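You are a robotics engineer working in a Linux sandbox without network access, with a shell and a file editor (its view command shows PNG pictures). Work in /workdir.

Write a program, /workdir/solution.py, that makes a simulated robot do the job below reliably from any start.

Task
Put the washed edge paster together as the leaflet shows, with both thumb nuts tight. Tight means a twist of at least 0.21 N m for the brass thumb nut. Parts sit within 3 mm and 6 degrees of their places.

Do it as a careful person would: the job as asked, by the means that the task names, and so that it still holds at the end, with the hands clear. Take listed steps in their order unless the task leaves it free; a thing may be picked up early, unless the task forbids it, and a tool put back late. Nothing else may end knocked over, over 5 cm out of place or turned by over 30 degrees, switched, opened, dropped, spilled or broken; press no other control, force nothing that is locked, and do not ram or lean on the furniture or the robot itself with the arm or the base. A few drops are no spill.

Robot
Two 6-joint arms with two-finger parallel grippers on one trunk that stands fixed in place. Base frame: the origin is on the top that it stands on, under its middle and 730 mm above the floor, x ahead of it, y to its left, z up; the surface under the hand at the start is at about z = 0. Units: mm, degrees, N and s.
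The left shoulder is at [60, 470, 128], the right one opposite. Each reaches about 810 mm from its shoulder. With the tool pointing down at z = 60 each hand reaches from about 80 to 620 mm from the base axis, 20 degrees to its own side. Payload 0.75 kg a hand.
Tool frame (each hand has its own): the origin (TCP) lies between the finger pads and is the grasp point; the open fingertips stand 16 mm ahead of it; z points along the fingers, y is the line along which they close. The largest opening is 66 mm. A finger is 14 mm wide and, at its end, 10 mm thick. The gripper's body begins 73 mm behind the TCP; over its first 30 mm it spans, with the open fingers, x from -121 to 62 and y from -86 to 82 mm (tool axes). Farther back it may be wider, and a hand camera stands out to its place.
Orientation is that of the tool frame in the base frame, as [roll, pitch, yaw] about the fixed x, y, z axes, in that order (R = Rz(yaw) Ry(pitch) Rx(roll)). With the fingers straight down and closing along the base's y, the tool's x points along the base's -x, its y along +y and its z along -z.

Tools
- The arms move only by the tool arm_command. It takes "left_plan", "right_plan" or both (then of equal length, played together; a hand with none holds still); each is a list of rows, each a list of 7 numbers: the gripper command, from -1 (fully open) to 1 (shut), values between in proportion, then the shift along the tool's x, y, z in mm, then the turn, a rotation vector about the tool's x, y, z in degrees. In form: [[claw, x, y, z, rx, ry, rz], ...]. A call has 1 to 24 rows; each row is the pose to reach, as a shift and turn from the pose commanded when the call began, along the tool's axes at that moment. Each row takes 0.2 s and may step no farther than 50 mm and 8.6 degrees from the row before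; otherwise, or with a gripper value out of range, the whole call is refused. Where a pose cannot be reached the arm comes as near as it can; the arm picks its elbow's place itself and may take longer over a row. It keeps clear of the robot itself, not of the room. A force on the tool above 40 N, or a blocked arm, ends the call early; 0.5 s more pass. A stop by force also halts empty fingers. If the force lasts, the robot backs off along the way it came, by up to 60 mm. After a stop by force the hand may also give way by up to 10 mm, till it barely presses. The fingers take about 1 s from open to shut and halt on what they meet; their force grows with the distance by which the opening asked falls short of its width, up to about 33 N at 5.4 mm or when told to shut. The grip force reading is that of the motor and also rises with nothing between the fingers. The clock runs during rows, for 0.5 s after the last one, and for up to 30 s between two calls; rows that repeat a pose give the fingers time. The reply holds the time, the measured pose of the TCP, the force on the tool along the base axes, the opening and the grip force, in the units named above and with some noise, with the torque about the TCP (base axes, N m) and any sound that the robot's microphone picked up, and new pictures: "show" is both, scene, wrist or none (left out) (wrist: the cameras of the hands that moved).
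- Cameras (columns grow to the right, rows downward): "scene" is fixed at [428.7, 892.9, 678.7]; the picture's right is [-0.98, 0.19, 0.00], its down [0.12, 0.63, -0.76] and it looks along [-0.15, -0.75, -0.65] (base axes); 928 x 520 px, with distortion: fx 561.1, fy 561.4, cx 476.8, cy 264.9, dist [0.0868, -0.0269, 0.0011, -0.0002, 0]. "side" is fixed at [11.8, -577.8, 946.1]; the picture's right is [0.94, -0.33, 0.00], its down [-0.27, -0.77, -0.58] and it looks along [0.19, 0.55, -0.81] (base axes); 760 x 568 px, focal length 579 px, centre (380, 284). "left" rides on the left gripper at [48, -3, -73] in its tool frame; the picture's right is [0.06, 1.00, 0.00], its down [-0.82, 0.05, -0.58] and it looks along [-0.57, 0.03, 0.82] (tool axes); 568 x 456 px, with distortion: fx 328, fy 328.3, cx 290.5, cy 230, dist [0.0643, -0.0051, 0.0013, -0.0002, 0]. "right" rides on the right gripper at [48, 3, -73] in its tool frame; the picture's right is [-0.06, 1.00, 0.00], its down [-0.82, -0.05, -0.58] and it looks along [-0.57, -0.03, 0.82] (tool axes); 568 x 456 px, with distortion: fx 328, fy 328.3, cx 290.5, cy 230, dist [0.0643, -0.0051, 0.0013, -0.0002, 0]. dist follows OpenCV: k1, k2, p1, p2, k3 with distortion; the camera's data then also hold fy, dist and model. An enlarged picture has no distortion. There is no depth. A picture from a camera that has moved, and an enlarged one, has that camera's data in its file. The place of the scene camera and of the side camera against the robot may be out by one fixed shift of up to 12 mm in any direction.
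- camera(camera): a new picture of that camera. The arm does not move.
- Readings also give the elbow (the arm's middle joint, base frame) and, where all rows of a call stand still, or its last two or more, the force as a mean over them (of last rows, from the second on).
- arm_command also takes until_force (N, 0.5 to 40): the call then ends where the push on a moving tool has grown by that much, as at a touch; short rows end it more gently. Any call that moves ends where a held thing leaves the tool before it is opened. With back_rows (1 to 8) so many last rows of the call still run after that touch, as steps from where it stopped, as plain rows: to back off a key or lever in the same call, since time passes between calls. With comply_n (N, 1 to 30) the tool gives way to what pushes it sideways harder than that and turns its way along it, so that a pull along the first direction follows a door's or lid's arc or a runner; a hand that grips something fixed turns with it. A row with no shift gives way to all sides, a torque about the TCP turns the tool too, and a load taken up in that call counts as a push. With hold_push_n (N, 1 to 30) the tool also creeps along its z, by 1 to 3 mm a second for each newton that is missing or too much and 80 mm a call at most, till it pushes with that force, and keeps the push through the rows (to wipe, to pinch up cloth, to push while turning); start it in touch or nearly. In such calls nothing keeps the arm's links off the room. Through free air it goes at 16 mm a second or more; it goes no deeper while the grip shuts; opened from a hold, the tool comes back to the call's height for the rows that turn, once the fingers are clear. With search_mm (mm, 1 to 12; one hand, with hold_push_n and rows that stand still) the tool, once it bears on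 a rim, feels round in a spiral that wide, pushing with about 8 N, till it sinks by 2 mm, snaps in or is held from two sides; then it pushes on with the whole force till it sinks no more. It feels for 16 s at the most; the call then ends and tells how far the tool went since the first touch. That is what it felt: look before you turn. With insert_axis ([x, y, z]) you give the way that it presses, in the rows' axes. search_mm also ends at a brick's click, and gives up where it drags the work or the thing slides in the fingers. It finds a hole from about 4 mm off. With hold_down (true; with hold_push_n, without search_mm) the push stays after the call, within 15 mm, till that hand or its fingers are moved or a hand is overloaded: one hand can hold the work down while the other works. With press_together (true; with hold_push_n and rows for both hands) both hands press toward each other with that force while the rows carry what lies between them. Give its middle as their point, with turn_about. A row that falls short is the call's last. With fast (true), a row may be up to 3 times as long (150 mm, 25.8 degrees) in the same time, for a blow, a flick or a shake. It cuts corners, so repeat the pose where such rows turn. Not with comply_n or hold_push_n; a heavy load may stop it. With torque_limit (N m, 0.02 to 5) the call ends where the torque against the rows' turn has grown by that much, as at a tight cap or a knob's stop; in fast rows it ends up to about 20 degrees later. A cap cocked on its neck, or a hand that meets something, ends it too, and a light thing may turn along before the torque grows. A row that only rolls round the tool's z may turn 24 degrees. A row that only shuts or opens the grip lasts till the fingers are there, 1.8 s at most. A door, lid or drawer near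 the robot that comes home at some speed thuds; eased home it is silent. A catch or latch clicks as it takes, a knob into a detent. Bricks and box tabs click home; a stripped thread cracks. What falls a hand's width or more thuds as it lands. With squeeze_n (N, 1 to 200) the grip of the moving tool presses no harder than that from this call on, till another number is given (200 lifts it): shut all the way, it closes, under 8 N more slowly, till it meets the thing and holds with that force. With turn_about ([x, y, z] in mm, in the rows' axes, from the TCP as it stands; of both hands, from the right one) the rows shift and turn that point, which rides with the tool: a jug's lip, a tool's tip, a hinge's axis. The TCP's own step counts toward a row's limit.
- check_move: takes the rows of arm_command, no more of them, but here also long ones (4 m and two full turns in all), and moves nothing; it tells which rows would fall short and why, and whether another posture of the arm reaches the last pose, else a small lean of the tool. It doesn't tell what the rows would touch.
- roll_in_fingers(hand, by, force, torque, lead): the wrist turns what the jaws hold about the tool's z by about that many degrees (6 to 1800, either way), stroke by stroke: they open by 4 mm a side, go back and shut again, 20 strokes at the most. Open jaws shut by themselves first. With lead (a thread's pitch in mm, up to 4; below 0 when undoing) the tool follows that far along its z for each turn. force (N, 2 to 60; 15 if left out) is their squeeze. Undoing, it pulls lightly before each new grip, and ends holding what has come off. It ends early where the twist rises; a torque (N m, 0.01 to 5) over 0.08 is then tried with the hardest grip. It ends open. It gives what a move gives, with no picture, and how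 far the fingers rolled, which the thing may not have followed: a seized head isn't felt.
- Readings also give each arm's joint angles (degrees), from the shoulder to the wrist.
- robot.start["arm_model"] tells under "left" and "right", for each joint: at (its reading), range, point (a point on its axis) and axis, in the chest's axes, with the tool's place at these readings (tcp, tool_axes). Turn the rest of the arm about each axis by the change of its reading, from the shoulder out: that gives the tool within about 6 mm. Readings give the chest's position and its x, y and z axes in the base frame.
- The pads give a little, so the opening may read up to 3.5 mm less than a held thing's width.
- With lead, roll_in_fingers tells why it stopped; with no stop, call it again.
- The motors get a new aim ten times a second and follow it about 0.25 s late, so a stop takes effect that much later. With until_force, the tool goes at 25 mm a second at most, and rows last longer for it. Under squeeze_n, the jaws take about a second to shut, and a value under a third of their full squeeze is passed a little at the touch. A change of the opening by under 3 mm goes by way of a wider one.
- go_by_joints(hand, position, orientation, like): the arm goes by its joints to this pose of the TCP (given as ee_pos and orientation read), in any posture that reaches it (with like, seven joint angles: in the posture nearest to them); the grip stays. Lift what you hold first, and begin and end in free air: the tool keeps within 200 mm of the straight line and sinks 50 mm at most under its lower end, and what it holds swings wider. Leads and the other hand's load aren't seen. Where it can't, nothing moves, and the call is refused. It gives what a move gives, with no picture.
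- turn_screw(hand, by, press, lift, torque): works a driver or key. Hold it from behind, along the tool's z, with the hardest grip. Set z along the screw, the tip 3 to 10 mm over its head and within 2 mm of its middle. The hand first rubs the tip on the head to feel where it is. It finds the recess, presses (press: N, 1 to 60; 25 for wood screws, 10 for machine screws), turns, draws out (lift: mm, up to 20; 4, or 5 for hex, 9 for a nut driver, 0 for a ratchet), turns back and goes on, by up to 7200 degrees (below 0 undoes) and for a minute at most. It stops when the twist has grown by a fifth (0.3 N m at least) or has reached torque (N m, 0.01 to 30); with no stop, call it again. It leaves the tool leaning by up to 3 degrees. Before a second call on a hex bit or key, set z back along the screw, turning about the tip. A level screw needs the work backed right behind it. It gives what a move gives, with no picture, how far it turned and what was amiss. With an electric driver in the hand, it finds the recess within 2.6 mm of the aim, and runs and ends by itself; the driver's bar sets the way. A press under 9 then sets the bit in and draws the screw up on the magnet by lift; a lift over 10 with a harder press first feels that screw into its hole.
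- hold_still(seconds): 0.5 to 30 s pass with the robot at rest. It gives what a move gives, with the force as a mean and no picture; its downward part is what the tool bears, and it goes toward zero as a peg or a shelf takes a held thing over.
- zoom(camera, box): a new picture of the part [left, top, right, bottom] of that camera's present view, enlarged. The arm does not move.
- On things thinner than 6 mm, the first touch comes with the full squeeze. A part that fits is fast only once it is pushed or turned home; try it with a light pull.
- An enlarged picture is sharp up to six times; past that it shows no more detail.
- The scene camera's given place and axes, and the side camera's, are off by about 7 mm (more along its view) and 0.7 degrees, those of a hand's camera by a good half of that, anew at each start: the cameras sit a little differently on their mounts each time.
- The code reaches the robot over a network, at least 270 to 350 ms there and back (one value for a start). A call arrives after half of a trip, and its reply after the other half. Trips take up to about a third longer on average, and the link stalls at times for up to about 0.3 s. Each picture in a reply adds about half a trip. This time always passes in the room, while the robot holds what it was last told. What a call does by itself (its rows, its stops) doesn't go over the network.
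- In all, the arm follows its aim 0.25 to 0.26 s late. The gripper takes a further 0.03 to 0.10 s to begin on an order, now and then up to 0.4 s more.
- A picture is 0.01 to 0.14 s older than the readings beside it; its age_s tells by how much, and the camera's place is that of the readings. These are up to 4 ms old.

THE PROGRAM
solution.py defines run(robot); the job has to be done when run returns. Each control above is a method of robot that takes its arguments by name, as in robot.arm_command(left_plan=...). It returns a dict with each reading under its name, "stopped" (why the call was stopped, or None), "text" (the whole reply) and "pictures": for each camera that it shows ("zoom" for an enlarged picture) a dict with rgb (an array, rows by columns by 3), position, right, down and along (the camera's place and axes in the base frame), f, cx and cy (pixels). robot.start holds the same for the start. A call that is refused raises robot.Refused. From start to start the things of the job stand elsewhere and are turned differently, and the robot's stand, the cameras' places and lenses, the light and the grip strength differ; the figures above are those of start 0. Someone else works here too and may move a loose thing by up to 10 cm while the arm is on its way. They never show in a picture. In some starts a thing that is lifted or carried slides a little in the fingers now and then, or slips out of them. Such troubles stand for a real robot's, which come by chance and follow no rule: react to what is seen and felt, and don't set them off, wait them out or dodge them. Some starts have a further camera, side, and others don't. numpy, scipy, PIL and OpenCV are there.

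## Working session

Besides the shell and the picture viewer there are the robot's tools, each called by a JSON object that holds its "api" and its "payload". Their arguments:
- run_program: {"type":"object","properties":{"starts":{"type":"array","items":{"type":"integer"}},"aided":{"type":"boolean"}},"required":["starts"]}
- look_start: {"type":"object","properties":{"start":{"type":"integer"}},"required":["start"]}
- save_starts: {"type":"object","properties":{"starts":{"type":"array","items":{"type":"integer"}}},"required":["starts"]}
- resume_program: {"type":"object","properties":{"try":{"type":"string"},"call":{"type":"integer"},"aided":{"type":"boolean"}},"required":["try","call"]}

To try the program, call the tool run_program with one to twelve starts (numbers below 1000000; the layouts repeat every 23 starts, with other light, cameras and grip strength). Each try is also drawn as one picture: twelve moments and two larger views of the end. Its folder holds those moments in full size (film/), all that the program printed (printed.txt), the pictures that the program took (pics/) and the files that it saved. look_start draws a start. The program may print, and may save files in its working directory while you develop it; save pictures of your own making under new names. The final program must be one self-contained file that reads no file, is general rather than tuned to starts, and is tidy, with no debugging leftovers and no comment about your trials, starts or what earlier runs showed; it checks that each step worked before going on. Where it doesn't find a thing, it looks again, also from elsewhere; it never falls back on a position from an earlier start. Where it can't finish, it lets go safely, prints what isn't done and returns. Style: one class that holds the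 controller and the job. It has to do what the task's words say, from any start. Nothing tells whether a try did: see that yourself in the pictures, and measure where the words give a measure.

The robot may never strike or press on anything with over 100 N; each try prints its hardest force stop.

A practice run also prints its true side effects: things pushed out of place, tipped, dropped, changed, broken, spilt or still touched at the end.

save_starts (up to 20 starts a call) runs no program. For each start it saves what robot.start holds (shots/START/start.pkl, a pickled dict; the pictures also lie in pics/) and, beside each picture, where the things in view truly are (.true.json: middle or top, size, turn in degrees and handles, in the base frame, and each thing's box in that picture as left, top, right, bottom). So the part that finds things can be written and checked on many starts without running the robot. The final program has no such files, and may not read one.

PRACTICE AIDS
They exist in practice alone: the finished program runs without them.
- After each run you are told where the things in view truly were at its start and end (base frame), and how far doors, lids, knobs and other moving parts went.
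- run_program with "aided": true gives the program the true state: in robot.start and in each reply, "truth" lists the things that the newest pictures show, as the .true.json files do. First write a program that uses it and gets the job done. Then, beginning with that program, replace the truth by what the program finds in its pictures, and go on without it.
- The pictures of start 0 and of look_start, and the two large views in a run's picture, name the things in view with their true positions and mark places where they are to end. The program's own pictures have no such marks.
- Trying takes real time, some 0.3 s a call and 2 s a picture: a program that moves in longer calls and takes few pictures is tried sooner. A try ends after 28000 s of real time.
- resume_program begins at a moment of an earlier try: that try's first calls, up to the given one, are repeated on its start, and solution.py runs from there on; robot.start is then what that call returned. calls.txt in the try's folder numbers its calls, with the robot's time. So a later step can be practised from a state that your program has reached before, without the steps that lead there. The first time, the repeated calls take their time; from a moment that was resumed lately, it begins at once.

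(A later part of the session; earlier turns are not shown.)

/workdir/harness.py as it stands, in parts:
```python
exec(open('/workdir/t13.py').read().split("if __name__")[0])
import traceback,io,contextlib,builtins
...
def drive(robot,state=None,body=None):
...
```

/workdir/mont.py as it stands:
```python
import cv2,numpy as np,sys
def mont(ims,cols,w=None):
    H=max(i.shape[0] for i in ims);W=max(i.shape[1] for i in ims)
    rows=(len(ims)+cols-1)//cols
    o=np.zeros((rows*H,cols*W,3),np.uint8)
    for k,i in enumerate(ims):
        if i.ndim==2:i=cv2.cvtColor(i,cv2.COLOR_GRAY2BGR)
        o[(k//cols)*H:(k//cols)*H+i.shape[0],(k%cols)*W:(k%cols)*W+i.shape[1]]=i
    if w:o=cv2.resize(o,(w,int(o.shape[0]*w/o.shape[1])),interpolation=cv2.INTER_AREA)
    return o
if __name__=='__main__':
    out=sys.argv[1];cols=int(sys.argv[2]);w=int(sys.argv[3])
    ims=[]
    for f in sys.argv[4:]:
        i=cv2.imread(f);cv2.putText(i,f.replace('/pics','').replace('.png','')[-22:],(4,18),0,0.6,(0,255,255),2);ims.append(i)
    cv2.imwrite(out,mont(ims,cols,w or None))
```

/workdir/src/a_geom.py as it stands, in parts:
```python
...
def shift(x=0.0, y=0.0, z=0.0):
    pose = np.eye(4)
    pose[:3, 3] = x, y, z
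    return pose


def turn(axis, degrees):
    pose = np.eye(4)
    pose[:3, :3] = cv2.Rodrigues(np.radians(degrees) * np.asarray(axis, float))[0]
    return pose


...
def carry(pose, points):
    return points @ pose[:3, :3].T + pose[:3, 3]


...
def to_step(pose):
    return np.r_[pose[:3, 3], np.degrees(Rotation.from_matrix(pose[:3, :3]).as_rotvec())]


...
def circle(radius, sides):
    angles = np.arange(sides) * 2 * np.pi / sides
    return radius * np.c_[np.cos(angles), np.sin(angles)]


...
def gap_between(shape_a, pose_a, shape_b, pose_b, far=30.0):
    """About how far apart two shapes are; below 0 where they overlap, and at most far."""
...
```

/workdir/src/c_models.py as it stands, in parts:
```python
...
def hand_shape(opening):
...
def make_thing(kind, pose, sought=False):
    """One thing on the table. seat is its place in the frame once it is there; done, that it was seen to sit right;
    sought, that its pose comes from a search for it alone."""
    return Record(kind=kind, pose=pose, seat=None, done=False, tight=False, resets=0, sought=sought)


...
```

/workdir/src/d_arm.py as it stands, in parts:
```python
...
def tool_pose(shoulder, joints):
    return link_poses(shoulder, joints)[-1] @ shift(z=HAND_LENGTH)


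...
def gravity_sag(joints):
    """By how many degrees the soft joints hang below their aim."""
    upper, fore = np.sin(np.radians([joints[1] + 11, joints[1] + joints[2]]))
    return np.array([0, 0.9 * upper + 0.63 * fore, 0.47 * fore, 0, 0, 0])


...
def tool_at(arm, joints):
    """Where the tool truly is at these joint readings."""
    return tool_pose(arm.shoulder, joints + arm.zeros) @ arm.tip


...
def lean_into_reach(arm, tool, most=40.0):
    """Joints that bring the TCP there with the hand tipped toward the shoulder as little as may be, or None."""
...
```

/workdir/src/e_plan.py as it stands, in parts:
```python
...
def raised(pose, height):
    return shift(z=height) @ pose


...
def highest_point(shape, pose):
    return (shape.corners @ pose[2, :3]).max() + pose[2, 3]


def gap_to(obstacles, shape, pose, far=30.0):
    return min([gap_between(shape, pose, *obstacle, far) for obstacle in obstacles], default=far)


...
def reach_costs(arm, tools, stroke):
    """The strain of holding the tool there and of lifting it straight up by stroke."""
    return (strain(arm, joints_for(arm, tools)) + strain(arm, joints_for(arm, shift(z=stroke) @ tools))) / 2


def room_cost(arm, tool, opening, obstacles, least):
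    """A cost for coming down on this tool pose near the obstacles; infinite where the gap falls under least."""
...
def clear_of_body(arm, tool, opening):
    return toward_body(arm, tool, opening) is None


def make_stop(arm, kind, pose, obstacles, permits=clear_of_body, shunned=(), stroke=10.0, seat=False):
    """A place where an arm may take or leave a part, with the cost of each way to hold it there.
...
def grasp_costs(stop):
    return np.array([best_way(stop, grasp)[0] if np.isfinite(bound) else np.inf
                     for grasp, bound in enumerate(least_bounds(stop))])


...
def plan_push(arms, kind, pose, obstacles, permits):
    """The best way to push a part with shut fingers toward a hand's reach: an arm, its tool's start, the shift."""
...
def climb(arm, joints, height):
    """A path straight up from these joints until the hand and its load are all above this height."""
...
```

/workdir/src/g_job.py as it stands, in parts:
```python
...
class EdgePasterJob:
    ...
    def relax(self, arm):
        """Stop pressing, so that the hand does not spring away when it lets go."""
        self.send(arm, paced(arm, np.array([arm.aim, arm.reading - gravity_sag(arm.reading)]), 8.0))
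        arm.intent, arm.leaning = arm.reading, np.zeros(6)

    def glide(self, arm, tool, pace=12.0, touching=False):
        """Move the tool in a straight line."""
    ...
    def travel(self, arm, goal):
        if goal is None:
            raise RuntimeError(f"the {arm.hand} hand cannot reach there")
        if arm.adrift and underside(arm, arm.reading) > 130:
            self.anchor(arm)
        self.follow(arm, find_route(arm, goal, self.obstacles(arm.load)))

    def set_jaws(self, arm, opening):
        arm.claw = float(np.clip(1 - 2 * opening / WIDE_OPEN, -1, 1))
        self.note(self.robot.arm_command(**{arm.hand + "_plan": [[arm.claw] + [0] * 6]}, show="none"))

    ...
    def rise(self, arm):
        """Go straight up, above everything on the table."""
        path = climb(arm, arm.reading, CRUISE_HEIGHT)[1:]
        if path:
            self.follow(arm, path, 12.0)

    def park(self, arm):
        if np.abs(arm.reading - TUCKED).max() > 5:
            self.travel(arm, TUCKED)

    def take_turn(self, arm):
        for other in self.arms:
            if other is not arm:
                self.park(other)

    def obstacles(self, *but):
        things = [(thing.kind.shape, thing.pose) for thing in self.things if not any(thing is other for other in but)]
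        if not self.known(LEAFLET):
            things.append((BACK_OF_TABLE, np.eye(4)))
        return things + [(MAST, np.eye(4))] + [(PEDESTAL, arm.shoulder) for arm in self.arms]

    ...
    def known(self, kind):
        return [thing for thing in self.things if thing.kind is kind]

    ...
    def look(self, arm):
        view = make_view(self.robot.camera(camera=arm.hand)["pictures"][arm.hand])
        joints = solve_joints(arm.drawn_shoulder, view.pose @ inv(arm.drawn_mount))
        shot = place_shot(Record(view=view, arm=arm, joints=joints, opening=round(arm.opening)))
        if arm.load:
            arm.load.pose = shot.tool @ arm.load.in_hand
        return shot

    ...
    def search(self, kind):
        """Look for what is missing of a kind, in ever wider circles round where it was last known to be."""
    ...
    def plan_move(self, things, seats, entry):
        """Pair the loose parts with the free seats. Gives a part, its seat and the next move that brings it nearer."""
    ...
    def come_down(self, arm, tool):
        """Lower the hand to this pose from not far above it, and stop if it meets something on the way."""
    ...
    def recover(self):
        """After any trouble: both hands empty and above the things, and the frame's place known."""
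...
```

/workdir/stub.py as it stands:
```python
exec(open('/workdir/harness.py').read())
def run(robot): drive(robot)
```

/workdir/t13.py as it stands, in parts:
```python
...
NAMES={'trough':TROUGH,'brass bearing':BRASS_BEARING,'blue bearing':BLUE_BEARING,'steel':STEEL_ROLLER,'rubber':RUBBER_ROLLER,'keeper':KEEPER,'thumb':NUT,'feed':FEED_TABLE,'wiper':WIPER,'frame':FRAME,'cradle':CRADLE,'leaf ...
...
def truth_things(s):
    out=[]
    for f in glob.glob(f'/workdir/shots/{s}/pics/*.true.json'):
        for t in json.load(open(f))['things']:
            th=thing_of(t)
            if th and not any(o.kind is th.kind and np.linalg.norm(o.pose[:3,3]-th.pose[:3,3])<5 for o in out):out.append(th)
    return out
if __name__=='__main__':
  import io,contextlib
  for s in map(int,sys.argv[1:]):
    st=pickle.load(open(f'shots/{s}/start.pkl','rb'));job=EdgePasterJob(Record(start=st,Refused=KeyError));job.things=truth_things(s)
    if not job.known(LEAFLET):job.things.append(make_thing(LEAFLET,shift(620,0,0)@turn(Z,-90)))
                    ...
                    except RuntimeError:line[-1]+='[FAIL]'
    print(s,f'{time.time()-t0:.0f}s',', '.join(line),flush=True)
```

View /workdir/v/a.jpg

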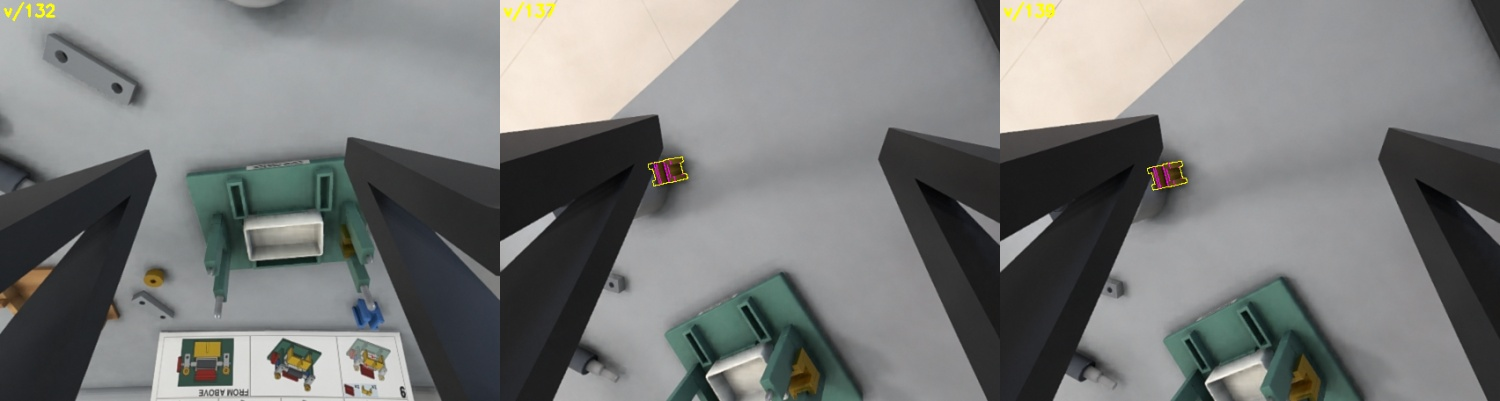

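```bash
cd /workdir; cat > e5.py <<'EOF'
def body(job):
    arm=job.arms[0]
    for other in job.arms: job.park(other)
    def ask(tool,opening):
        goal=lean_into_reach(arm,tool)
        if goal is None: return 'noik'
        down = climb(arm, goal, CRUISE_HEIGHT)[::2][:10][::-1]
        back, claw = inv(tool_pose(arm.drawn_shoulder, arm.aim)), 1 - 2 * opening / WIDE_OPEN
        rows = [[claw] + to_step(back @ tool_pose(arm.drawn_shoulder, joints - gravity_sag(joints))).tolist() for joints in [*np.linspace(arm.reading, down[0], 14)[1:-1], *down]]
        return job.robot.r.check_move(**{arm.hand + "_plan": rows})["text"]
    first=True
    for bearing in (72,30):
      for slant in (0,20,40):
        for roll,opening in ((0,0),(90,0),(0,40),(180,40)):
            out=[]
            for r in (56,60,64,68,72,78,86,96,110):
                tool=turn(Z,bearing)@shift(r,0,4)@turn(Y,slant)@turn(Z,roll)@DOWN@shift(z=-FINGERTIP)
                g=gap_between(hand_shape(opening),tool,MAST,np.eye(4))
                if g<-2: continue
                t=ask(tool,opening)
                if first and 'fall short' in t: print(t);first=False
                ok='fall short' not in t and t!='noik'
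                out.append(f'{r}:{g:.0f}:{"ok" if ok else "NO" if t!="noik" else "ik"}')
                if ok: break
            print(bearing,slant,roll,opening,' '.join(out))
EOF
cat > solution.py <<'EOF'
exec(open('/workdir/harness.py').read())
exec(open('/workdir/e5.py').read())
def run(robot): drive(robot,state='/workdir/runs/041_start122/f/state148.pkl',body=body)
EOF
```

```text
(no output)
```

{"api": "resume_program", "payload": {"try": "041_start122", "call": 148, "aided": true}}

```text
start 122: the program ran to its end; ended at 350 s after 53 calls; force stops 0; side effects: none; picture: runs/042_start122/film.png
truly, at the start (base frame, mm): edge paster frame middle [273.0, 30.0, 59.0], turned -84.0 degrees; white paste trough middle [323.0, 211.0, 13.0], turned -137.0 degrees; brass bearing middle [106.0, 115.0, 12.0], turned -137.0 degrees; blue bearing middle [460.0, 171.0, 17.0], turned -15.0 degrees; keeper plate middle [98.0, -149.0, 6.0], turned 147.0 degrees; brass bearing middle [432.0, 106.0, 12.0], turned -116.0 degrees; blue bearing middle [236.0, 441.0, 17.0], turned 174.0 degrees; keeper plate middle [453.0, -172.0, 6.0], turned 122.0 degrees; steel paste roller middle [515.0, -338.0, 26.0], turned -29.0 degrees; grey rubber roller middle [188.0, -289.0, 15.0], turned 51.0 degrees; red paste wiper middle [289.0, 321.0, 38.0], turned 142.0 degrees; yellow feed table middle [469.0, 333.0, 39.0], turned -123.0 degrees; brass thumb nut middle [377.0, -154.0, 9.0], turned -80.0 degrees; brass thumb nut middle [139.0, -272.0, 9.0], turned -27.0 degrees; roller cradle middle [420.0, -310.0, 18.0], turned -90.0 degrees; leaflet middle [625.0, 33.0, 133.0], turned -90.0 degrees
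truly, at the end (base frame, mm): edge paster frame middle [273.0, 30.0, 59.0], turned -84.0 degrees; white paste trough middle [284.0, 31.0, 31.0], turned 97.0 degrees; brass bearing middle [89.0, 196.0, 13.0], turned 40.0 degrees; blue bearing middle [460.0, 171.0, 17.0], turned -15.0 degrees; keeper plate middle [98.0, -149.0, 6.0], turned 147.0 degrees; brass bearing middle [273.0, 109.0, 46.0], turned -84.0 degrees; blue bearing middle [236.0, 441.0, 17.0], turned 174.0 degrees; keeper plate middle [453.0, -172.0, 6.0], turned 122.0 degrees; steel paste roller middle [515.0, -338.0, 26.0], turned -29.0 degrees; grey rubber roller middle [188.0, -289.0, 15.0], turned 51.0 degrees; red paste wiper middle [289.0, 321.0, 38.0], turned 142.0 degrees; yellow feed table middle [469.0, 333.0, 39.0], turned -123.0 degrees; brass thumb nut middle [377.0, -154.0, 9.0], turned -80.0 degrees; brass thumb nut middle [139.0, -272.0, 9.0], turned -27.0 degrees; letter a block middle [323.0, 586.0, 14.0], turned -90.0 degrees; letter e block middle [255.0, 586.0, 14.0], turned -96.0 degrees
30 40 90 0 56:-0:NO 60:4:NO 64:7:NO 68:11:NO 72:14:NO 78:20:NO 86:27:ok
30 40 0 40 56:6:NO 60:10:NO 64:13:ok
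30 40 180 40 56:7:NO 60:11:NO 64:14:ok 
real 21 cpu 1 calls 148
```

```bash
cd /workdir; cat runs/042*/log.txt | cut -c1-400
```

```text
72 0 0 0 96:2:ok
left hand would fall short: row 12, 13, 14, 15, 16, 17, 18, 19, 20 (row 12: joint 6 at its end (1 is at the shoulder); short by 14.0 mm and 92.0 degrees; no clear posture reaches the last pose from here; it does with the tool turned by [-13.0, -8.0, 1.0] degrees about the base axes)
72 0 90 0 110:-1:NO
72 0 0 40 96:2:ok
72 0 180 40 
72 20 0 0 56:0:NO 60:4:NO 64:8:ok
72 20 90 0 68:2:NO 72:6:NO 78:12:NO 86:15:NO 96:21:NO 110:30:NO
72 20 0 40 56:4:NO 60:6:NO 64:9:ok
72 20 180 40 96:5:ok
72 40 0 0 56:2:ik 60:6:ik 64:10:ik 68:13:ik 72:17:ik 78:22:ik 86:28:ik 96:30:ik 110:30:ik
72 40 90 0 56:0:ik 60:4:ik 64:8:ik 68:12:ik 72:15:ik 78:21:ik 86:28:ik 96:30:ik 110:30:ik
72 40 0 40 56:5:ik 60:7:ik 64:10:ik 68:13:ik 72:17:ik 78:22:ik 86:28:ik 96:30:ik 110:30:ik
72 40 180 40 56:5:ik 60:9:ik 64:11:ik 68:15:ik 72:18:ik 78:22:ik 86:28:ik 96:30:ik 110:30:ik
30 0 0 0 96:2:ok
30 0 90 0 96:-1:NO 110:-1:NO
30 0 0 40 96:2:ok
30 0 180 40 
30 20 0 0 56:-1:NO 60:3:NO 64:7:NO 68:11:ok
30 20 90 0 56:-2:NO 60:2:NO 64:6:NO 68:10:NO 72:13:NO 78:15:NO 86:19:NO 96:21:ok
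30 20 0 40 56:4:NO 60:6:NO 64:9:NO 68:12:ok
30 20 180 40 78:1:ok
30 40 0 0 56:0:NO 60:4:NO 64:8:ok
30 40 90 0 56:-0:NO 60:4:NO 64:7:NO 68:11:NO 72:14:NO 78:20:NO 86:27:ok
30 40 0 40 56:6:NO 60:10:NO 64:13:ok
30 40 180 40 56:7:NO 60:11:NO 64:14:ok
```

```bash
cd /workdir; cp stub.py solution.py; cat > drops.py <<'EOF'
import glob,re,json,sys
for d in sorted(glob.glob('runs/0[2-9]*')):
    try: L=open(d+'/replies.txt').read().split('\n');G=re.sub(r'\[\d+\]','',open(d+'/log.txt').read()).split('\n')
    except: continue
    if d[5:8]<sys.argv[1]: continue
    for i,l in enumerate(G):
        if 'SAID' in l and 'left the tool' in l:
            n=int(l.split()[1]);kind=[g for g in G[:i] if g.startswith('== call')][-1].split(None,4)[4]
            pos=[x for x in L if x.startswith(f'{n} arm')][0];pos=re.search(r'pos=(\[.*?\])',pos).group(1)
            prev=[g.strip()[:40] for g in G[i-1:i]]
            nxt=[g.strip()[:60] for g in G[i:i+9] if '@' in g][:1]
            mv=[g.strip() for g in G[i:i+12] if 'hand, cost' in g][:1]
            print(d[5:],n,kind,pos,prev,nxt,[m.split(':')[1] for m in mv])
EOF
python3 drops.py 028 | grep -v "'wrist\|at the nut" | cut -c1-230
```

```text
032_start52 149 brass bearing [256.4, 270.8, 156.9] ['held brass bearing: 0.80 of 400 [-0.  -0'] ['brass bearing: 0.73@[260. 278.  -0.] 0.69@[260. 278.  24.] 0'] [' left hand, cost 0.7, to the table']
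032_start56 600 keeper plate [111.8, 15.3, 173.0] ['vantage'] ['keeper plate: 0.53@[74. 23. 36.] 0.17@[380. 113.  -0.] 0.11@'] []
035_start72 431 keeper plate [323.6, 4.3, 150.0] ['Trouble: the keeper plate is not in the '] ['keeper plate: 0.77@[463. -27.   0.] 0.28@[497. -77.  11.] 0.'] []
035_start73 177 brass bearing [106.0, 71.4, 99.3] ['SAID 176 heard: thud'] ['brass bearing: 0.68@[132.  84.  -0.] 0.55@[132.  84.  24.] 0'] [' right hand, cost 0.6, to the frame']
035_start82 392 thumb nut [225.0, -301.3, 175.6] ['vantage [23, 20, 16, 31, 25, 24, 6, 34, '] ['thumb nut: 0.87@[ 174. -288.   17.] 0.80@[ 173. -289.   -1.]'] [' right hand, cost 0.1, to the frame']
040_start108 317 keeper plate [203.0, -310.4, 39.6] ['held keeper plate: 0.86 of 303 [-0.1 -0.'] ['keeper plate: 0.88@[ 200. -313.   -0.] 0.63@[ 199. -316.   1'] [' right hand, cost 4.3, to the table']
040_start108 415 thumb nut [162.9, -30.5, 45.4] ['vantage'] ['thumb nut: 0.93@[164. -34.   0.] 0.71@[156. -32.   5.] 0.62@'] [' left hand, cost 0.1, to the frame']
040_start113 120 brass bearing [306.8, 124.4, 168.3] ['vantage'] ['brass bearing: 0.69@[378. 111.  -0.] 0.59@[378. 112.  24.] 0'] [' left hand, cost 0.4, to the frame']
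040_start95 430 keeper plate [189.9, -364.7, 161.4] ['vantage [10, 15, 47]'] ['keeper plate: 0.83@[ 179. -394.   -0.] 0.39@[ 189. -397.    '] [' right hand, cost 4.0, to the frame']
041_start104 885 feed table [225.8, -19.7, 100.3] ['held feed table: 0.91 of 400 [-0.2  0.1 '] ['feed table: 0.80@[227. -39.   1.] 0.54@[226. -39.   1.] 0.29'] [' right hand, cost 0.1, to the frame']
041_start106 304 rubber roller [262.2, -239.9, 162.0] ['held rubber roller: 0.86 of 222 [-1.3 -0'] ['rubber roller: 0.66@[ 244. -282.   15.] 0.21@[ 452. -154.   '] [' right hand, cost 2.9, to the frame']
041_start106 662 feed table [216.1, 24.2, 221.4] ['vantage [5, 0, 6]'] ['feed table: 0.88@[193.  28.   1.] 0.57@[193.  29.   1.] 0.31'] [' right hand, cost 1.4, to the frame']
041_start122 127 brass bearing [147.2, 95.0, 169.2] ['vantage [1, 52]'] ['brass bearing: 0.75@[19. 57. -0.] 0.74@[18. 57.  0.] 0.71@[1'] []
041_start98 138 brass bearing [136.8, 6.7, 97.9] ['SAID 137 heard: thud'] ['brass bearing: 0.69@[135.  -4.   1.] 0.59@[135.  -3.  24.] 0'] [' right hand, cost 0.4, to the frame']
```

```bash
cd /workdir; export OMP_NUM_THREADS=1 OPENBLAS_NUM_THREADS=1; cat > mc.py <<'EOF'
exec(open('/workdir/t13.py').read().split("if __name__")[0])
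import io,contextlib
def permits(arm,tool,opening):
    h=hand_shape(opening)
    return all(gap_between(h,raised(tool,z),MAST,np.eye(4))>(13 if z<1 else 3) and gap_between(h,raised(tool,z),PEDESTAL,arm.shoulder)>22 for z in (0,40))
def scene(seed):
    rng=np.random.default_rng(seed);s=int(rng.integers(23))
    st=pickle.load(open(f'shots/{s}/start.pkl','rb'));job=EdgePasterJob(Record(start=st,Refused=KeyError));job.things=truth_things(s);job.permits=permits
    if not job.known(LEAFLET):job.things.append(make_thing(LEAFLET,shift(620,0,0)@turn(Z,-90)))
    if not job.known(FRAME): return None
    job.frame=job.known(FRAME)[0]
    order=[(k,seats,j,e) for k,seats,e in STEPS for j in range(len(seats))];n=int(rng.integers(len(order)))
    for k,seats,j,e in order[:n]:
        c=[t for t in job.known(k) if not t.seat]
        if c: t=c[0];t.seat=seats[j];t.pose=job.frame.pose@shift(*seats[j])
    kind,seats,j,entry=order[n];c=[t for t in job.known(kind) if not t.seat]
    if not c: return None
    th=c[0];a=th.pose[:3,3]*(1,1,0);b=job.frame.pose[:3,3]
    w=rng.choice([0,0,rng.uniform(0,0.8)]);p=a+(b-a)*w
    rest=kind.rests[int(rng.integers(len(kind.rests)))] if rng.random()<0.5 else kind.rests[0]
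    pose=shift(*p)@turn(Z,rng.uniform(0,360))@shift(*-carry(rest,kind.centre)*(1,1,0))@rest
    obs=job.obstacles(th)
    if gap_to(obs,kind.shape,pose)<0.5: return None
    way=turn(Z,rng.uniform(0,360))[:3,0];L=rng.exponential(70);hit=None
    for _ in range(int(min(L,220)/2)):
        q=shift(*2*way)@pose
        if gap_to(obs,kind.shape,q,5)<0.3:
            o=min(obs,key=lambda o:gap_between(kind.shape,q,*o));hit='mast' if o[0] is MAST else 'ped' if o[0] is PEDESTAL else [k.name for k in NAMES.values() if k.shape is o[0]][0];break
        pose=q
    th.pose=pose
    return Record(job=job,th=th,seats=seats[j:j+1],entry=entry,hit=hit,s=s,rest=[i for i,r in enumerate(kind.rests) if r is rest][0])
def solve(c):
    with contextlib.redirect_stdout(io.StringIO()):
        _,seat,m=c.job.plan_move([c.th],c.seats,c.entry)
        if m: return 'move'
        p=plan_push(c.job.arms,c.th.kind,c.th.pose,c.job.obstacles(c.th),permits)
        return 'push' if p else 'DEAD'
if __name__=='__main__':
    seeds=eval(sys.argv[1]);only=len(sys.argv)>2
    for seed in seeds:
        c=scene(seed)
        if c is None: continue
        if only and not c.hit: print(seed,'free',flush=True);continue
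        t0=time.time();r=solve(c);print(seed,r,c.th.kind.name.replace(' ','_'),'rest',c.rest,'hit',c.hit,'lay',c.s,c.th.pose[:2,3].round(),f'{time.time()-t0:.0f}s',flush=True)
EOF
timeout 560 python3 mc.py "range(0,1000,2)" > o1.txt 2>&1 & timeout 560 python3 mc.py "range(1,1000,2)" > o2.txt 2>&1; wait; cat o1.txt o2.txt | awk '{print $2}' | sort | uniq -c; grep -h "DEAD\|push" o1.txt o2.txt
```

```text
     16 DEAD
    390 move
     29 push
4 push wiper rest 6 hit None lay 16 [197. 210.] 3s
14 DEAD thumb_nut rest 0 hit ped lay 3 [ 153. -556.] 28s
34 push trough rest 0 hit frame lay 1 [318. 141.] 2s
48 DEAD blue_bearing rest 0 hit frame lay 2 [262.  -4.] 9s
78 DEAD blue_bearing rest 0 hit None lay 16 [176. 396.] 10s
86 push keeper_plate rest 1 hit cradle lay 22 [ 447. -147.] 4s
104 DEAD thumb_nut rest 0 hit ped lay 16 [ 135. -373.] 30s
122 DEAD thumb_nut rest 1 hit None lay 19 [ 153. -365.] 27s
130 push blue_bearing rest 1 hit None lay 16 [208. 369.] 4s
152 push brass_bearing rest 0 hit frame lay 15 [413.  92.] 4s
164 push trough rest 1 hit None lay 12 [319. -20.] 3s
182 push brass_bearing rest 1 hit None lay 18 [431. 185.] 2s
212 push keeper_plate rest 0 hit frame lay 0 [248.  10.] 10s
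238 DEAD blue_bearing rest 0 hit wiper lay 14 [102. -19.] 7s
258 push blue_bearing rest 3 hit frame lay 11 [330. 103.] 4s
270 DEAD blue_bearing rest 1 hit wiper lay 13 [339. 153.] 7s
290 DEAD blue_bearing rest 1 hit None lay 6 [113. 358.] 6s
294 push keeper_plate rest 1 hit None lay 2 [ -85. -364.] 8s
318 push wiper rest 6 hit None lay 2 [ 84. -45.] 3s
322 push blue_bearing rest 1 hit None lay 2 [400. 367.] 3s
336 push wiper rest 6 hit None lay 8 [ 69. 298.] 2s
362 push brass_bearing rest 0 hit frame lay 17 [257.  14.] 8s
406 push trough rest 3 hit frame lay 18 [256.   3.] 2s
408 push keeper_plate rest 0 hit frame lay 8 [ 411. -103.] 7s
454 push brass_bearing rest 1 hit None lay 9 [ 95. 339.] 3s
458 push keeper_plate rest 0 hit ped lay 6 [ 175. -397.] 8s
19 push blue_bearing rest 1 hit feed table lay 13 [321. 435.] 3s
59 push keeper_plate rest 0 hit None lay 18 [  57. -326.] 12s
95 push keeper_plate rest 0 hit None lay 10 [73. -3.] 14s
97 push keeper_plate rest 0 hit None lay 3 [ 194. -436.] 7s
121 push keeper_plate rest 0 hit None lay 6 [ 203. -457.] 8s
159 DEAD thumb_nut rest 1 hit None lay 20 [  95. -334.] 27s
173 DEAD trough rest 1 hit mast lay 19 [43. 72.] 8s
185 push brass_bearing rest 1 hit None lay 6 [271. 145.] 2s
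247 DEAD thumb_nut rest 0 hit frame lay 7 [339. -84.] 34s
257 DEAD thumb_nut rest 0 hit frame lay 17 [314. -70.] 41s
261 DEAD blue_bearing rest 3 hit wiper lay 11 [209. 325.] 7s
303 push brass_bearing rest 3 hit leaflet lay 9 [503.  38.] 4s
319 DEAD brass_bearing rest 1 hit None lay 20 [168. 524.] 6s
395 push trough rest 3 hit wiper lay 10 [244. 173.] 3s
447 push keeper_plate rest 0 hit None lay 11 [63. 48.] 9s
471 DEAD blue_bearing rest 0 hit ped lay 6 [159. 383.] 11s
475 DEAD trough rest 0 hit brass bearing lay 9 [121. 315.] 3s
483 push brass_bearing rest 1 hit None lay 4 [307. 199.] 2s
539 push trough rest 2 hit None lay 5 [-12.  90.] 3s
```

```bash
cd /workdir; export OMP_NUM_THREADS=1 OPENBLAS_NUM_THREADS=1; cat > mcv.py <<'EOF'
exec(open('/workdir/mc.py').read().split("if __name__=='__main__':\n    seeds")[0])
ims=[]
for seed in eval(sys.argv[1]):
    c=scene(seed);S=1.0;im=np.full((380,380,3),255,np.uint8);o=c.th.pose[:2,3]
    def px(p): return np.c_[190-(p[:,1]-o[1])*S,190-(p[:,0]-o[0])*S].round().astype(np.int32)
    for sh,P in c.job.obstacles(c.th)+[(c.th.kind.shape,c.th.pose)]:
        for so in sorted(sh.solids,key=lambda s:carry(P,s.corners)[:,2].max()):
            w=carry(P,so.corners);top=w[:,2].max()
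            if w[:,2].min()>90 and sh is MAST: continue
            col=(0,0,255) if P is c.th.pose else (int(max(230-top*1.6,0)),)*3
            cv2.fillConvexPoly(im,cv2.convexHull(px(w)),col);cv2.polylines(im,[cv2.convexHull(px(w))],True,(0,0,0))
    n=[int(np.isfinite(grasp_costs(make_stop(a,c.th.kind,c.th.pose,c.job.obstacles(c.th),permits))).sum()) for a in c.job.arms]
    cv2.putText(im,f'{seed} {c.th.kind.name} r{c.rest} {n} {o.round()}',(2,14),0,0.45,(255,0,0));cv2.rectangle(im,(0,0),(379,379),(0,0,0));ims.append(im)
while len(ims)%4: ims.append(ims[0]*0)
cv2.imwrite('v/a.png',np.vstack([np.hstack(ims[i:i+4]) for i in range(0,len(ims),4)]))
EOF
python3 mcv.py "[14,48,78,104,122,238,270,290,159,173,247,257,261,319,471,475]"
```

```text
(no output)
```

View /workdir/v/a.png

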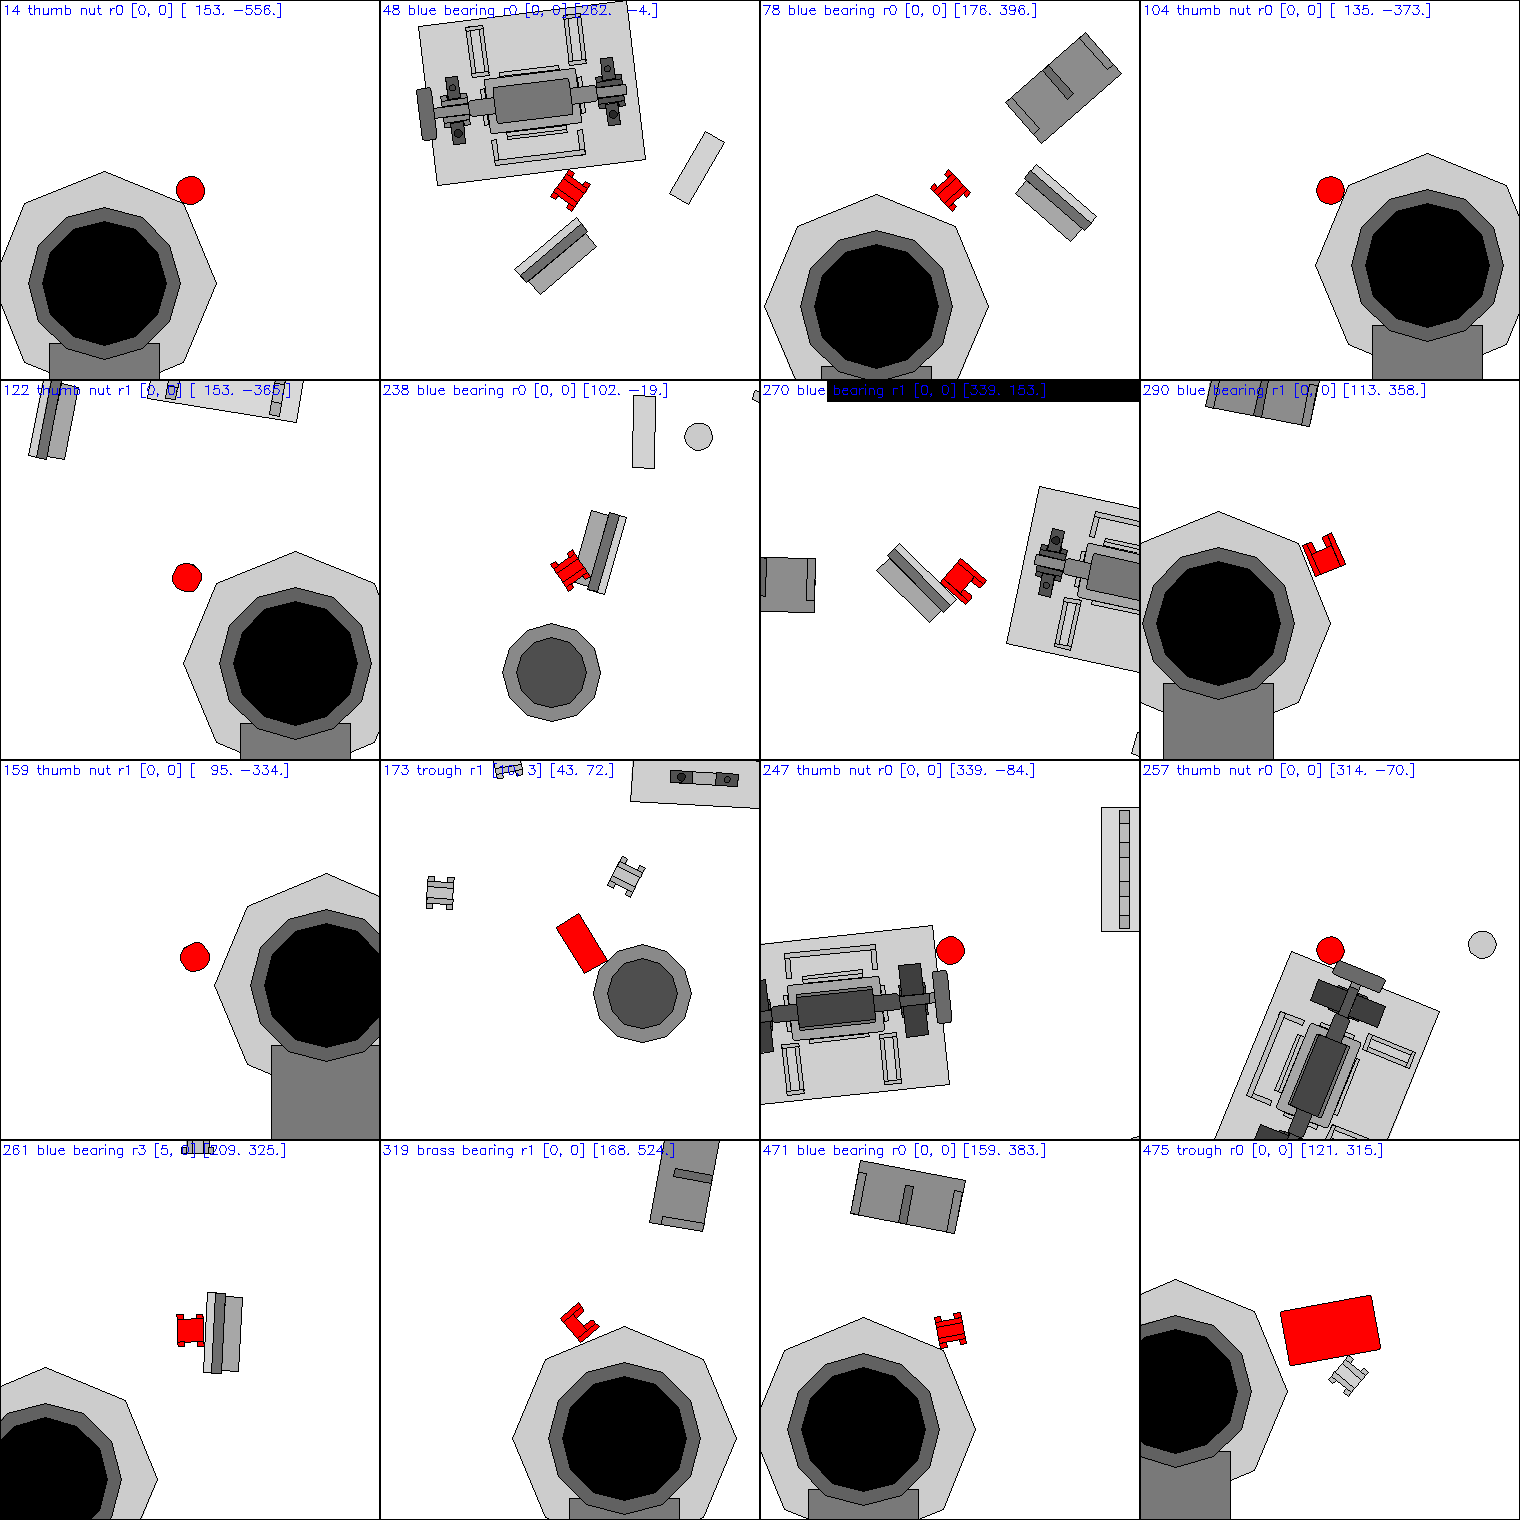

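```bash
cd /workdir; grep "== call" runs/041_start93/log.txt | head -2; cat > e5.py <<'EOF'
def body(job):
    def truth(kind,near):
        T=[t for t in job.robot.last.get('truth',[]) if kind.name.split()[0] in t['name'] and np.linalg.norm(np.array(t['centre'][:2])-near)<90]
        return [(t['centre'],t['yaw'],t['tilt']) for t in T]
    for kind,k,slant,press in ((NUT,0,0,3),(KEEPER,0,0,3),(BRASS_BEARING,0,0,3),(BLUE_BEARING,0,0,3),(NUT,1,25,3),(KEEPER,1,25,3),(BRASS_BEARING,1,25,3),(BLUE_BEARING,1,25,2),(NUT,0,25,1.5),(KEEPER,0,25,6)):
        th=job.known(kind)[k];c=carry(th.pose,kind.centre);obs=job.obstacles(th);best=None
        for arm in job.arms:
            for w in circle(1.0,12)@np.eye(2,3):
                if min(gap_to(obs,kind.shape,shift(*w*l)@th.pose) for l in (20,40,60))<8: continue
                for roll in (0,90,180,270):
                    T=shift(*c[:2])@turn(Z,np.degrees(np.arctan2(w[1],w[0])))@turn(Y,slant)@turn(Z,roll)@DOWN@shift(z=-FINGERTIP)
                    T=raised(T,highest_point(kind.shape,th.pose)+15)
                    for _ in range(6): T=raised(T,-gap_between(hand_shape(0),T,kind.shape,th.pose))
                    cost=float(reach_costs(arm,T[None],10)[0]+reach_costs(arm,(shift(*w*45)@T)[None],10)[0])+roll%180/90
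                    if np.isfinite(cost) and (best is None or cost<best[0]) and all(np.isfinite(room_cost(arm,shift(*w*l)@T,0,obs,4)) and clear_of_body(arm,shift(*w*l)@T,0) for l in (0,45)): best=(cost,arm,w,T)
        if not best: print(kind.name,'none');continue
        _,arm,w,T=best
        try:
            job.take_turn(arm);job.rise(arm);job.set_jaws(arm,2);job.travel(arm,lean_into_reach(arm,raised(T,40)))
            job.look(arm);a=truth(kind,c[:2])
            job.come_down(arm,raised(T,2));job.glide(arm,raised(T,-press),4.0,True);F=[job.robot.last[arm.hand+'_wrist_force']]
            for s in (0.5,1): job.glide(arm,shift(*w*45*s)@raised(T,-press),5.0,True);F.append(job.robot.last[arm.hand+'_wrist_force']);F.append(round((tool_at(arm,arm.reading)-T)[2,3],1))
            job.relax(arm);job.rise(arm);job.set_jaws(arm,66);job.look(arm);b=truth(kind,c[:2])
            print('The',kind.name,slant,press,'way',(w*45).round()[:2],a,'->',b,F)
            if b and a: th.pose=shift(*(np.array(b[0][0])-a[0][0])[:2])@th.pose
        except RuntimeError as e: print('Trouble',e);job.recover()
EOF
cat > solution.py <<'EOF'
exec(open('/workdir/harness.py').read())
exec(open('/workdir/e5.py').read())
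def run(robot): drive(robot,state=sorted(glob.glob('/workdir/runs/041_start93/f/state*.pkl'),key=lambda f:int(f.split('state')[1][:-4]))[0],body=body)
EOF
```

```text
== call 51 t=120.8 trough
== call 86 t=214.5 trough
```

{"api": "resume_program", "payload": {"try": "041_start93", "call": 51, "aided": true}}

```text
start 93: the program ran to its end; ended at 357 s after 132 calls; force stops 0; side effects: none; picture: runs/043_start93/film.png
truly, at the start (base frame, mm): edge paster frame middle [258.0, 18.0, 59.0], turned -174.0 degrees; white paste trough middle [294.0, 238.0, 13.0], turned 25.0 degrees; brass bearing middle [377.0, 366.0, 12.0], turned 37.0 degrees; blue bearing middle [167.0, 364.0, 17.0], turned -93.0 degrees; keeper plate middle [425.0, -7.0, 6.0], turned 124.0 degrees; brass bearing middle [477.0, 65.0, 12.0], turned -82.0 degrees; blue bearing middle [404.0, 167.0, 17.0], turned 2.0 degrees; keeper plate middle [200.0, -279.0, 6.0], turned -2.0 degrees; steel paste roller middle [394.0, -250.0, 34.0], turned -84.0 degrees; grey rubber roller middle [188.0, -175.0, 15.0], turned 178.0 degrees; red paste wiper middle [196.0, 202.0, 38.0], turned -109.0 degrees; yellow feed table middle [426.0, 255.0, 39.0], turned 19.0 degrees; brass thumb nut middle [305.0, -253.0, 9.0], turned -25.0 degrees; brass thumb nut middle [218.0, -108.0, 9.0], turned -156.0 degrees; roller cradle middle [428.0, -236.0, 18.0], turned -84.0 degrees; leaflet middle [624.0, 6.0, 133.0], turned -90.0 degrees
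truly, at the end (base frame, mm): edge paster frame middle [258.0, 18.0, 59.0], turned -174.0 degrees; white paste trough middle [294.0, 238.0, 13.0], turned 25.0 degrees; brass bearing middle [422.0, 365.0, 12.0], turned 37.0 degrees; blue bearing middle [167.0, 364.0, 17.0], turned -93.0 degrees; keeper plate middle [425.0, -45.0, 6.0], turned 126.0 degrees; brass bearing middle [437.0, 66.0, 12.0], turned -82.0 degrees; blue bearing middle [370.0, 145.0, 17.0], turned 1.0 degrees; keeper plate middle [235.0, -258.0, 6.0], turned -1.0 degrees; steel paste roller middle [394.0, -250.0, 34.0], turned -84.0 degrees; grey rubber roller middle [188.0, -175.0, 15.0], turned 178.0 degrees; red paste wiper middle [196.0, 202.0, 38.0], turned -109.0 degrees; yellow feed table middle [426.0, 255.0, 39.0], turned 19.0 degrees; brass thumb nut middle [329.0, -215.0, 9.0], turned -25.0 degrees; brass thumb nut middle [287.0, -129.0, 9.0], turned -148.0 degrees; leaflet middle [624.0, 6.0, 133.0], turned -90.0 degrees; roller cradle middle [428.0, -236.0, 18.0], turned -84.0 degrees
The thumb nut 0 3 way [23. 39.] [([305.0, -253.0, 9.0], -25.0, 0)] -> [([329.0, -215.0, 8.0], -25.0, 0)] [[-2.4, -3.3, 19.7], [-7.5, -7.7, 8.3], np.fl
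The brass bearing 0 3 way [-45.   0.] [([477.0, 65.0, 12.0], -82.0, 0)] -> [([437.0, 66.0, 12.0], -82.0, 0)] [[10.4, -10.7, 0.0], [13.0, -13.8, 0.4], 
The thumb nut 25 3 way [45.  0.] [([287.0, -129.0, 9.0], -148.0, 0)] -> [([287.0, -129.0, 9.0], -148.0, 0)] [[0.9, 1.1, 3.5], [-5.4, -6.3, 0.7], np.fl
The keeper plate 25 3 way [39. 22.] [([200.0, -279.0, 6.0], -2.0, 0)] -> [([235.0, -258.0, 6.0], -1.0, 0)] [[0.1, -0.1, 13.9], [-7.8, -6.0, 12.6], np.
The brass bearing 25 3 way [45.  0.] [([377.0, 366.0, 12.0], 37.0, 0)] -> [([422.0, 365.0, 12.0], 37.0, 0)] [[2.2, -0.2, 14.4], [-11.0, 0.9, 7.9], np.
The blue bearing 25 2 way [-39. -22.] [([404.0, 167.0, 17.0], 2.0, 0)] -> [([370.0, 145.0, 17.0], 1.0, 0)] [[0.0, 0.0, 8.0], [6.2, -6.1, 0.9], np.floa
The thumb nut 25 1.5 way [ 0. 45.] [([329.0, -215.0, 8.0], -25.0, 0)] -> [([329.0, -215.0, 9.0], -25.0, 0)] [[1.0, 1.6, 7.1], [-4.7, -6.9, -0.2], np.f
The keeper plate 25 6 way [ -0. -45.] [([425.0, -7.0, 6.0], 124.0, 0)] -> [([425.0, -45.0, 6.0], 126.0, 0)] [[0.1, 0.6, 9.3], [8.6, 9.5, 1.0], np.floa 
real 146 cpu 3 calls 183
```

```bash
cd /workdir; grep -v "^ " runs/043*/log.txt | cut -c1-260 | tail -8
```

```text
The brass bearing 0 3 way [-45.   0.] [([477.0, 65.0, 12.0], -82.0, 0)] -> [([437.0, 66.0, 12.0], -82.0, 0)] [[10.4, -10.7, 0.0], [13.0, -13.8, 0.4], np.float64(0.4), [12.0, -11.9, 1.5], np.float64(0.4)]
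blue bearing none
The thumb nut 25 3 way [45.  0.] [([287.0, -129.0, 9.0], -148.0, 0)] -> [([287.0, -129.0, 9.0], -148.0, 0)] [[0.9, 1.1, 3.5], [-5.4, -6.3, 0.7], np.float64(-3.0), [-5.6, -5.9, 0.3], np.float64(-2.4)]
The keeper plate 25 3 way [39. 22.] [([200.0, -279.0, 6.0], -2.0, 0)] -> [([235.0, -258.0, 6.0], -1.0, 0)] [[0.1, -0.1, 13.9], [-7.8, -6.0, 12.6], np.float64(0.5), [-8.1, -5.4, 9.5], np.float64(0.6)]
The brass bearing 25 3 way [45.  0.] [([377.0, 366.0, 12.0], 37.0, 0)] -> [([422.0, 365.0, 12.0], 37.0, 0)] [[2.2, -0.2, 14.4], [-11.0, 0.9, 7.9], np.float64(1.4), [-8.5, 1.5, 6.1], np.float64(1.5)]
The blue bearing 25 2 way [-39. -22.] [([404.0, 167.0, 17.0], 2.0, 0)] -> [([370.0, 145.0, 17.0], 1.0, 0)] [[0.0, 0.0, 8.0], [6.2, -6.1, 0.9], np.float64(1.2), [3.6, -5.4, -2.0], np.float64(0.9)]
The thumb nut 25 1.5 way [ 0. 45.] [([329.0, -215.0, 8.0], -25.0, 0)] -> [([329.0, -215.0, 9.0], -25.0, 0)] [[1.0, 1.6, 7.1], [-4.7, -6.9, -0.2], np.float64(-0.0), [-4.6, -7.7, -0.9], np.float64(0.1)]
The keeper plate 25 6 way [ -0. -45.] [([425.0, -7.0, 6.0], 124.0, 0)] -> [([425.0, -45.0, 6.0], 126.0, 0)] [[0.1, 0.6, 9.3], [8.6, 9.5, 1.0], np.float64(2.1), [7.8, 8.3, 0.4], np.float64(2.1)]
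```

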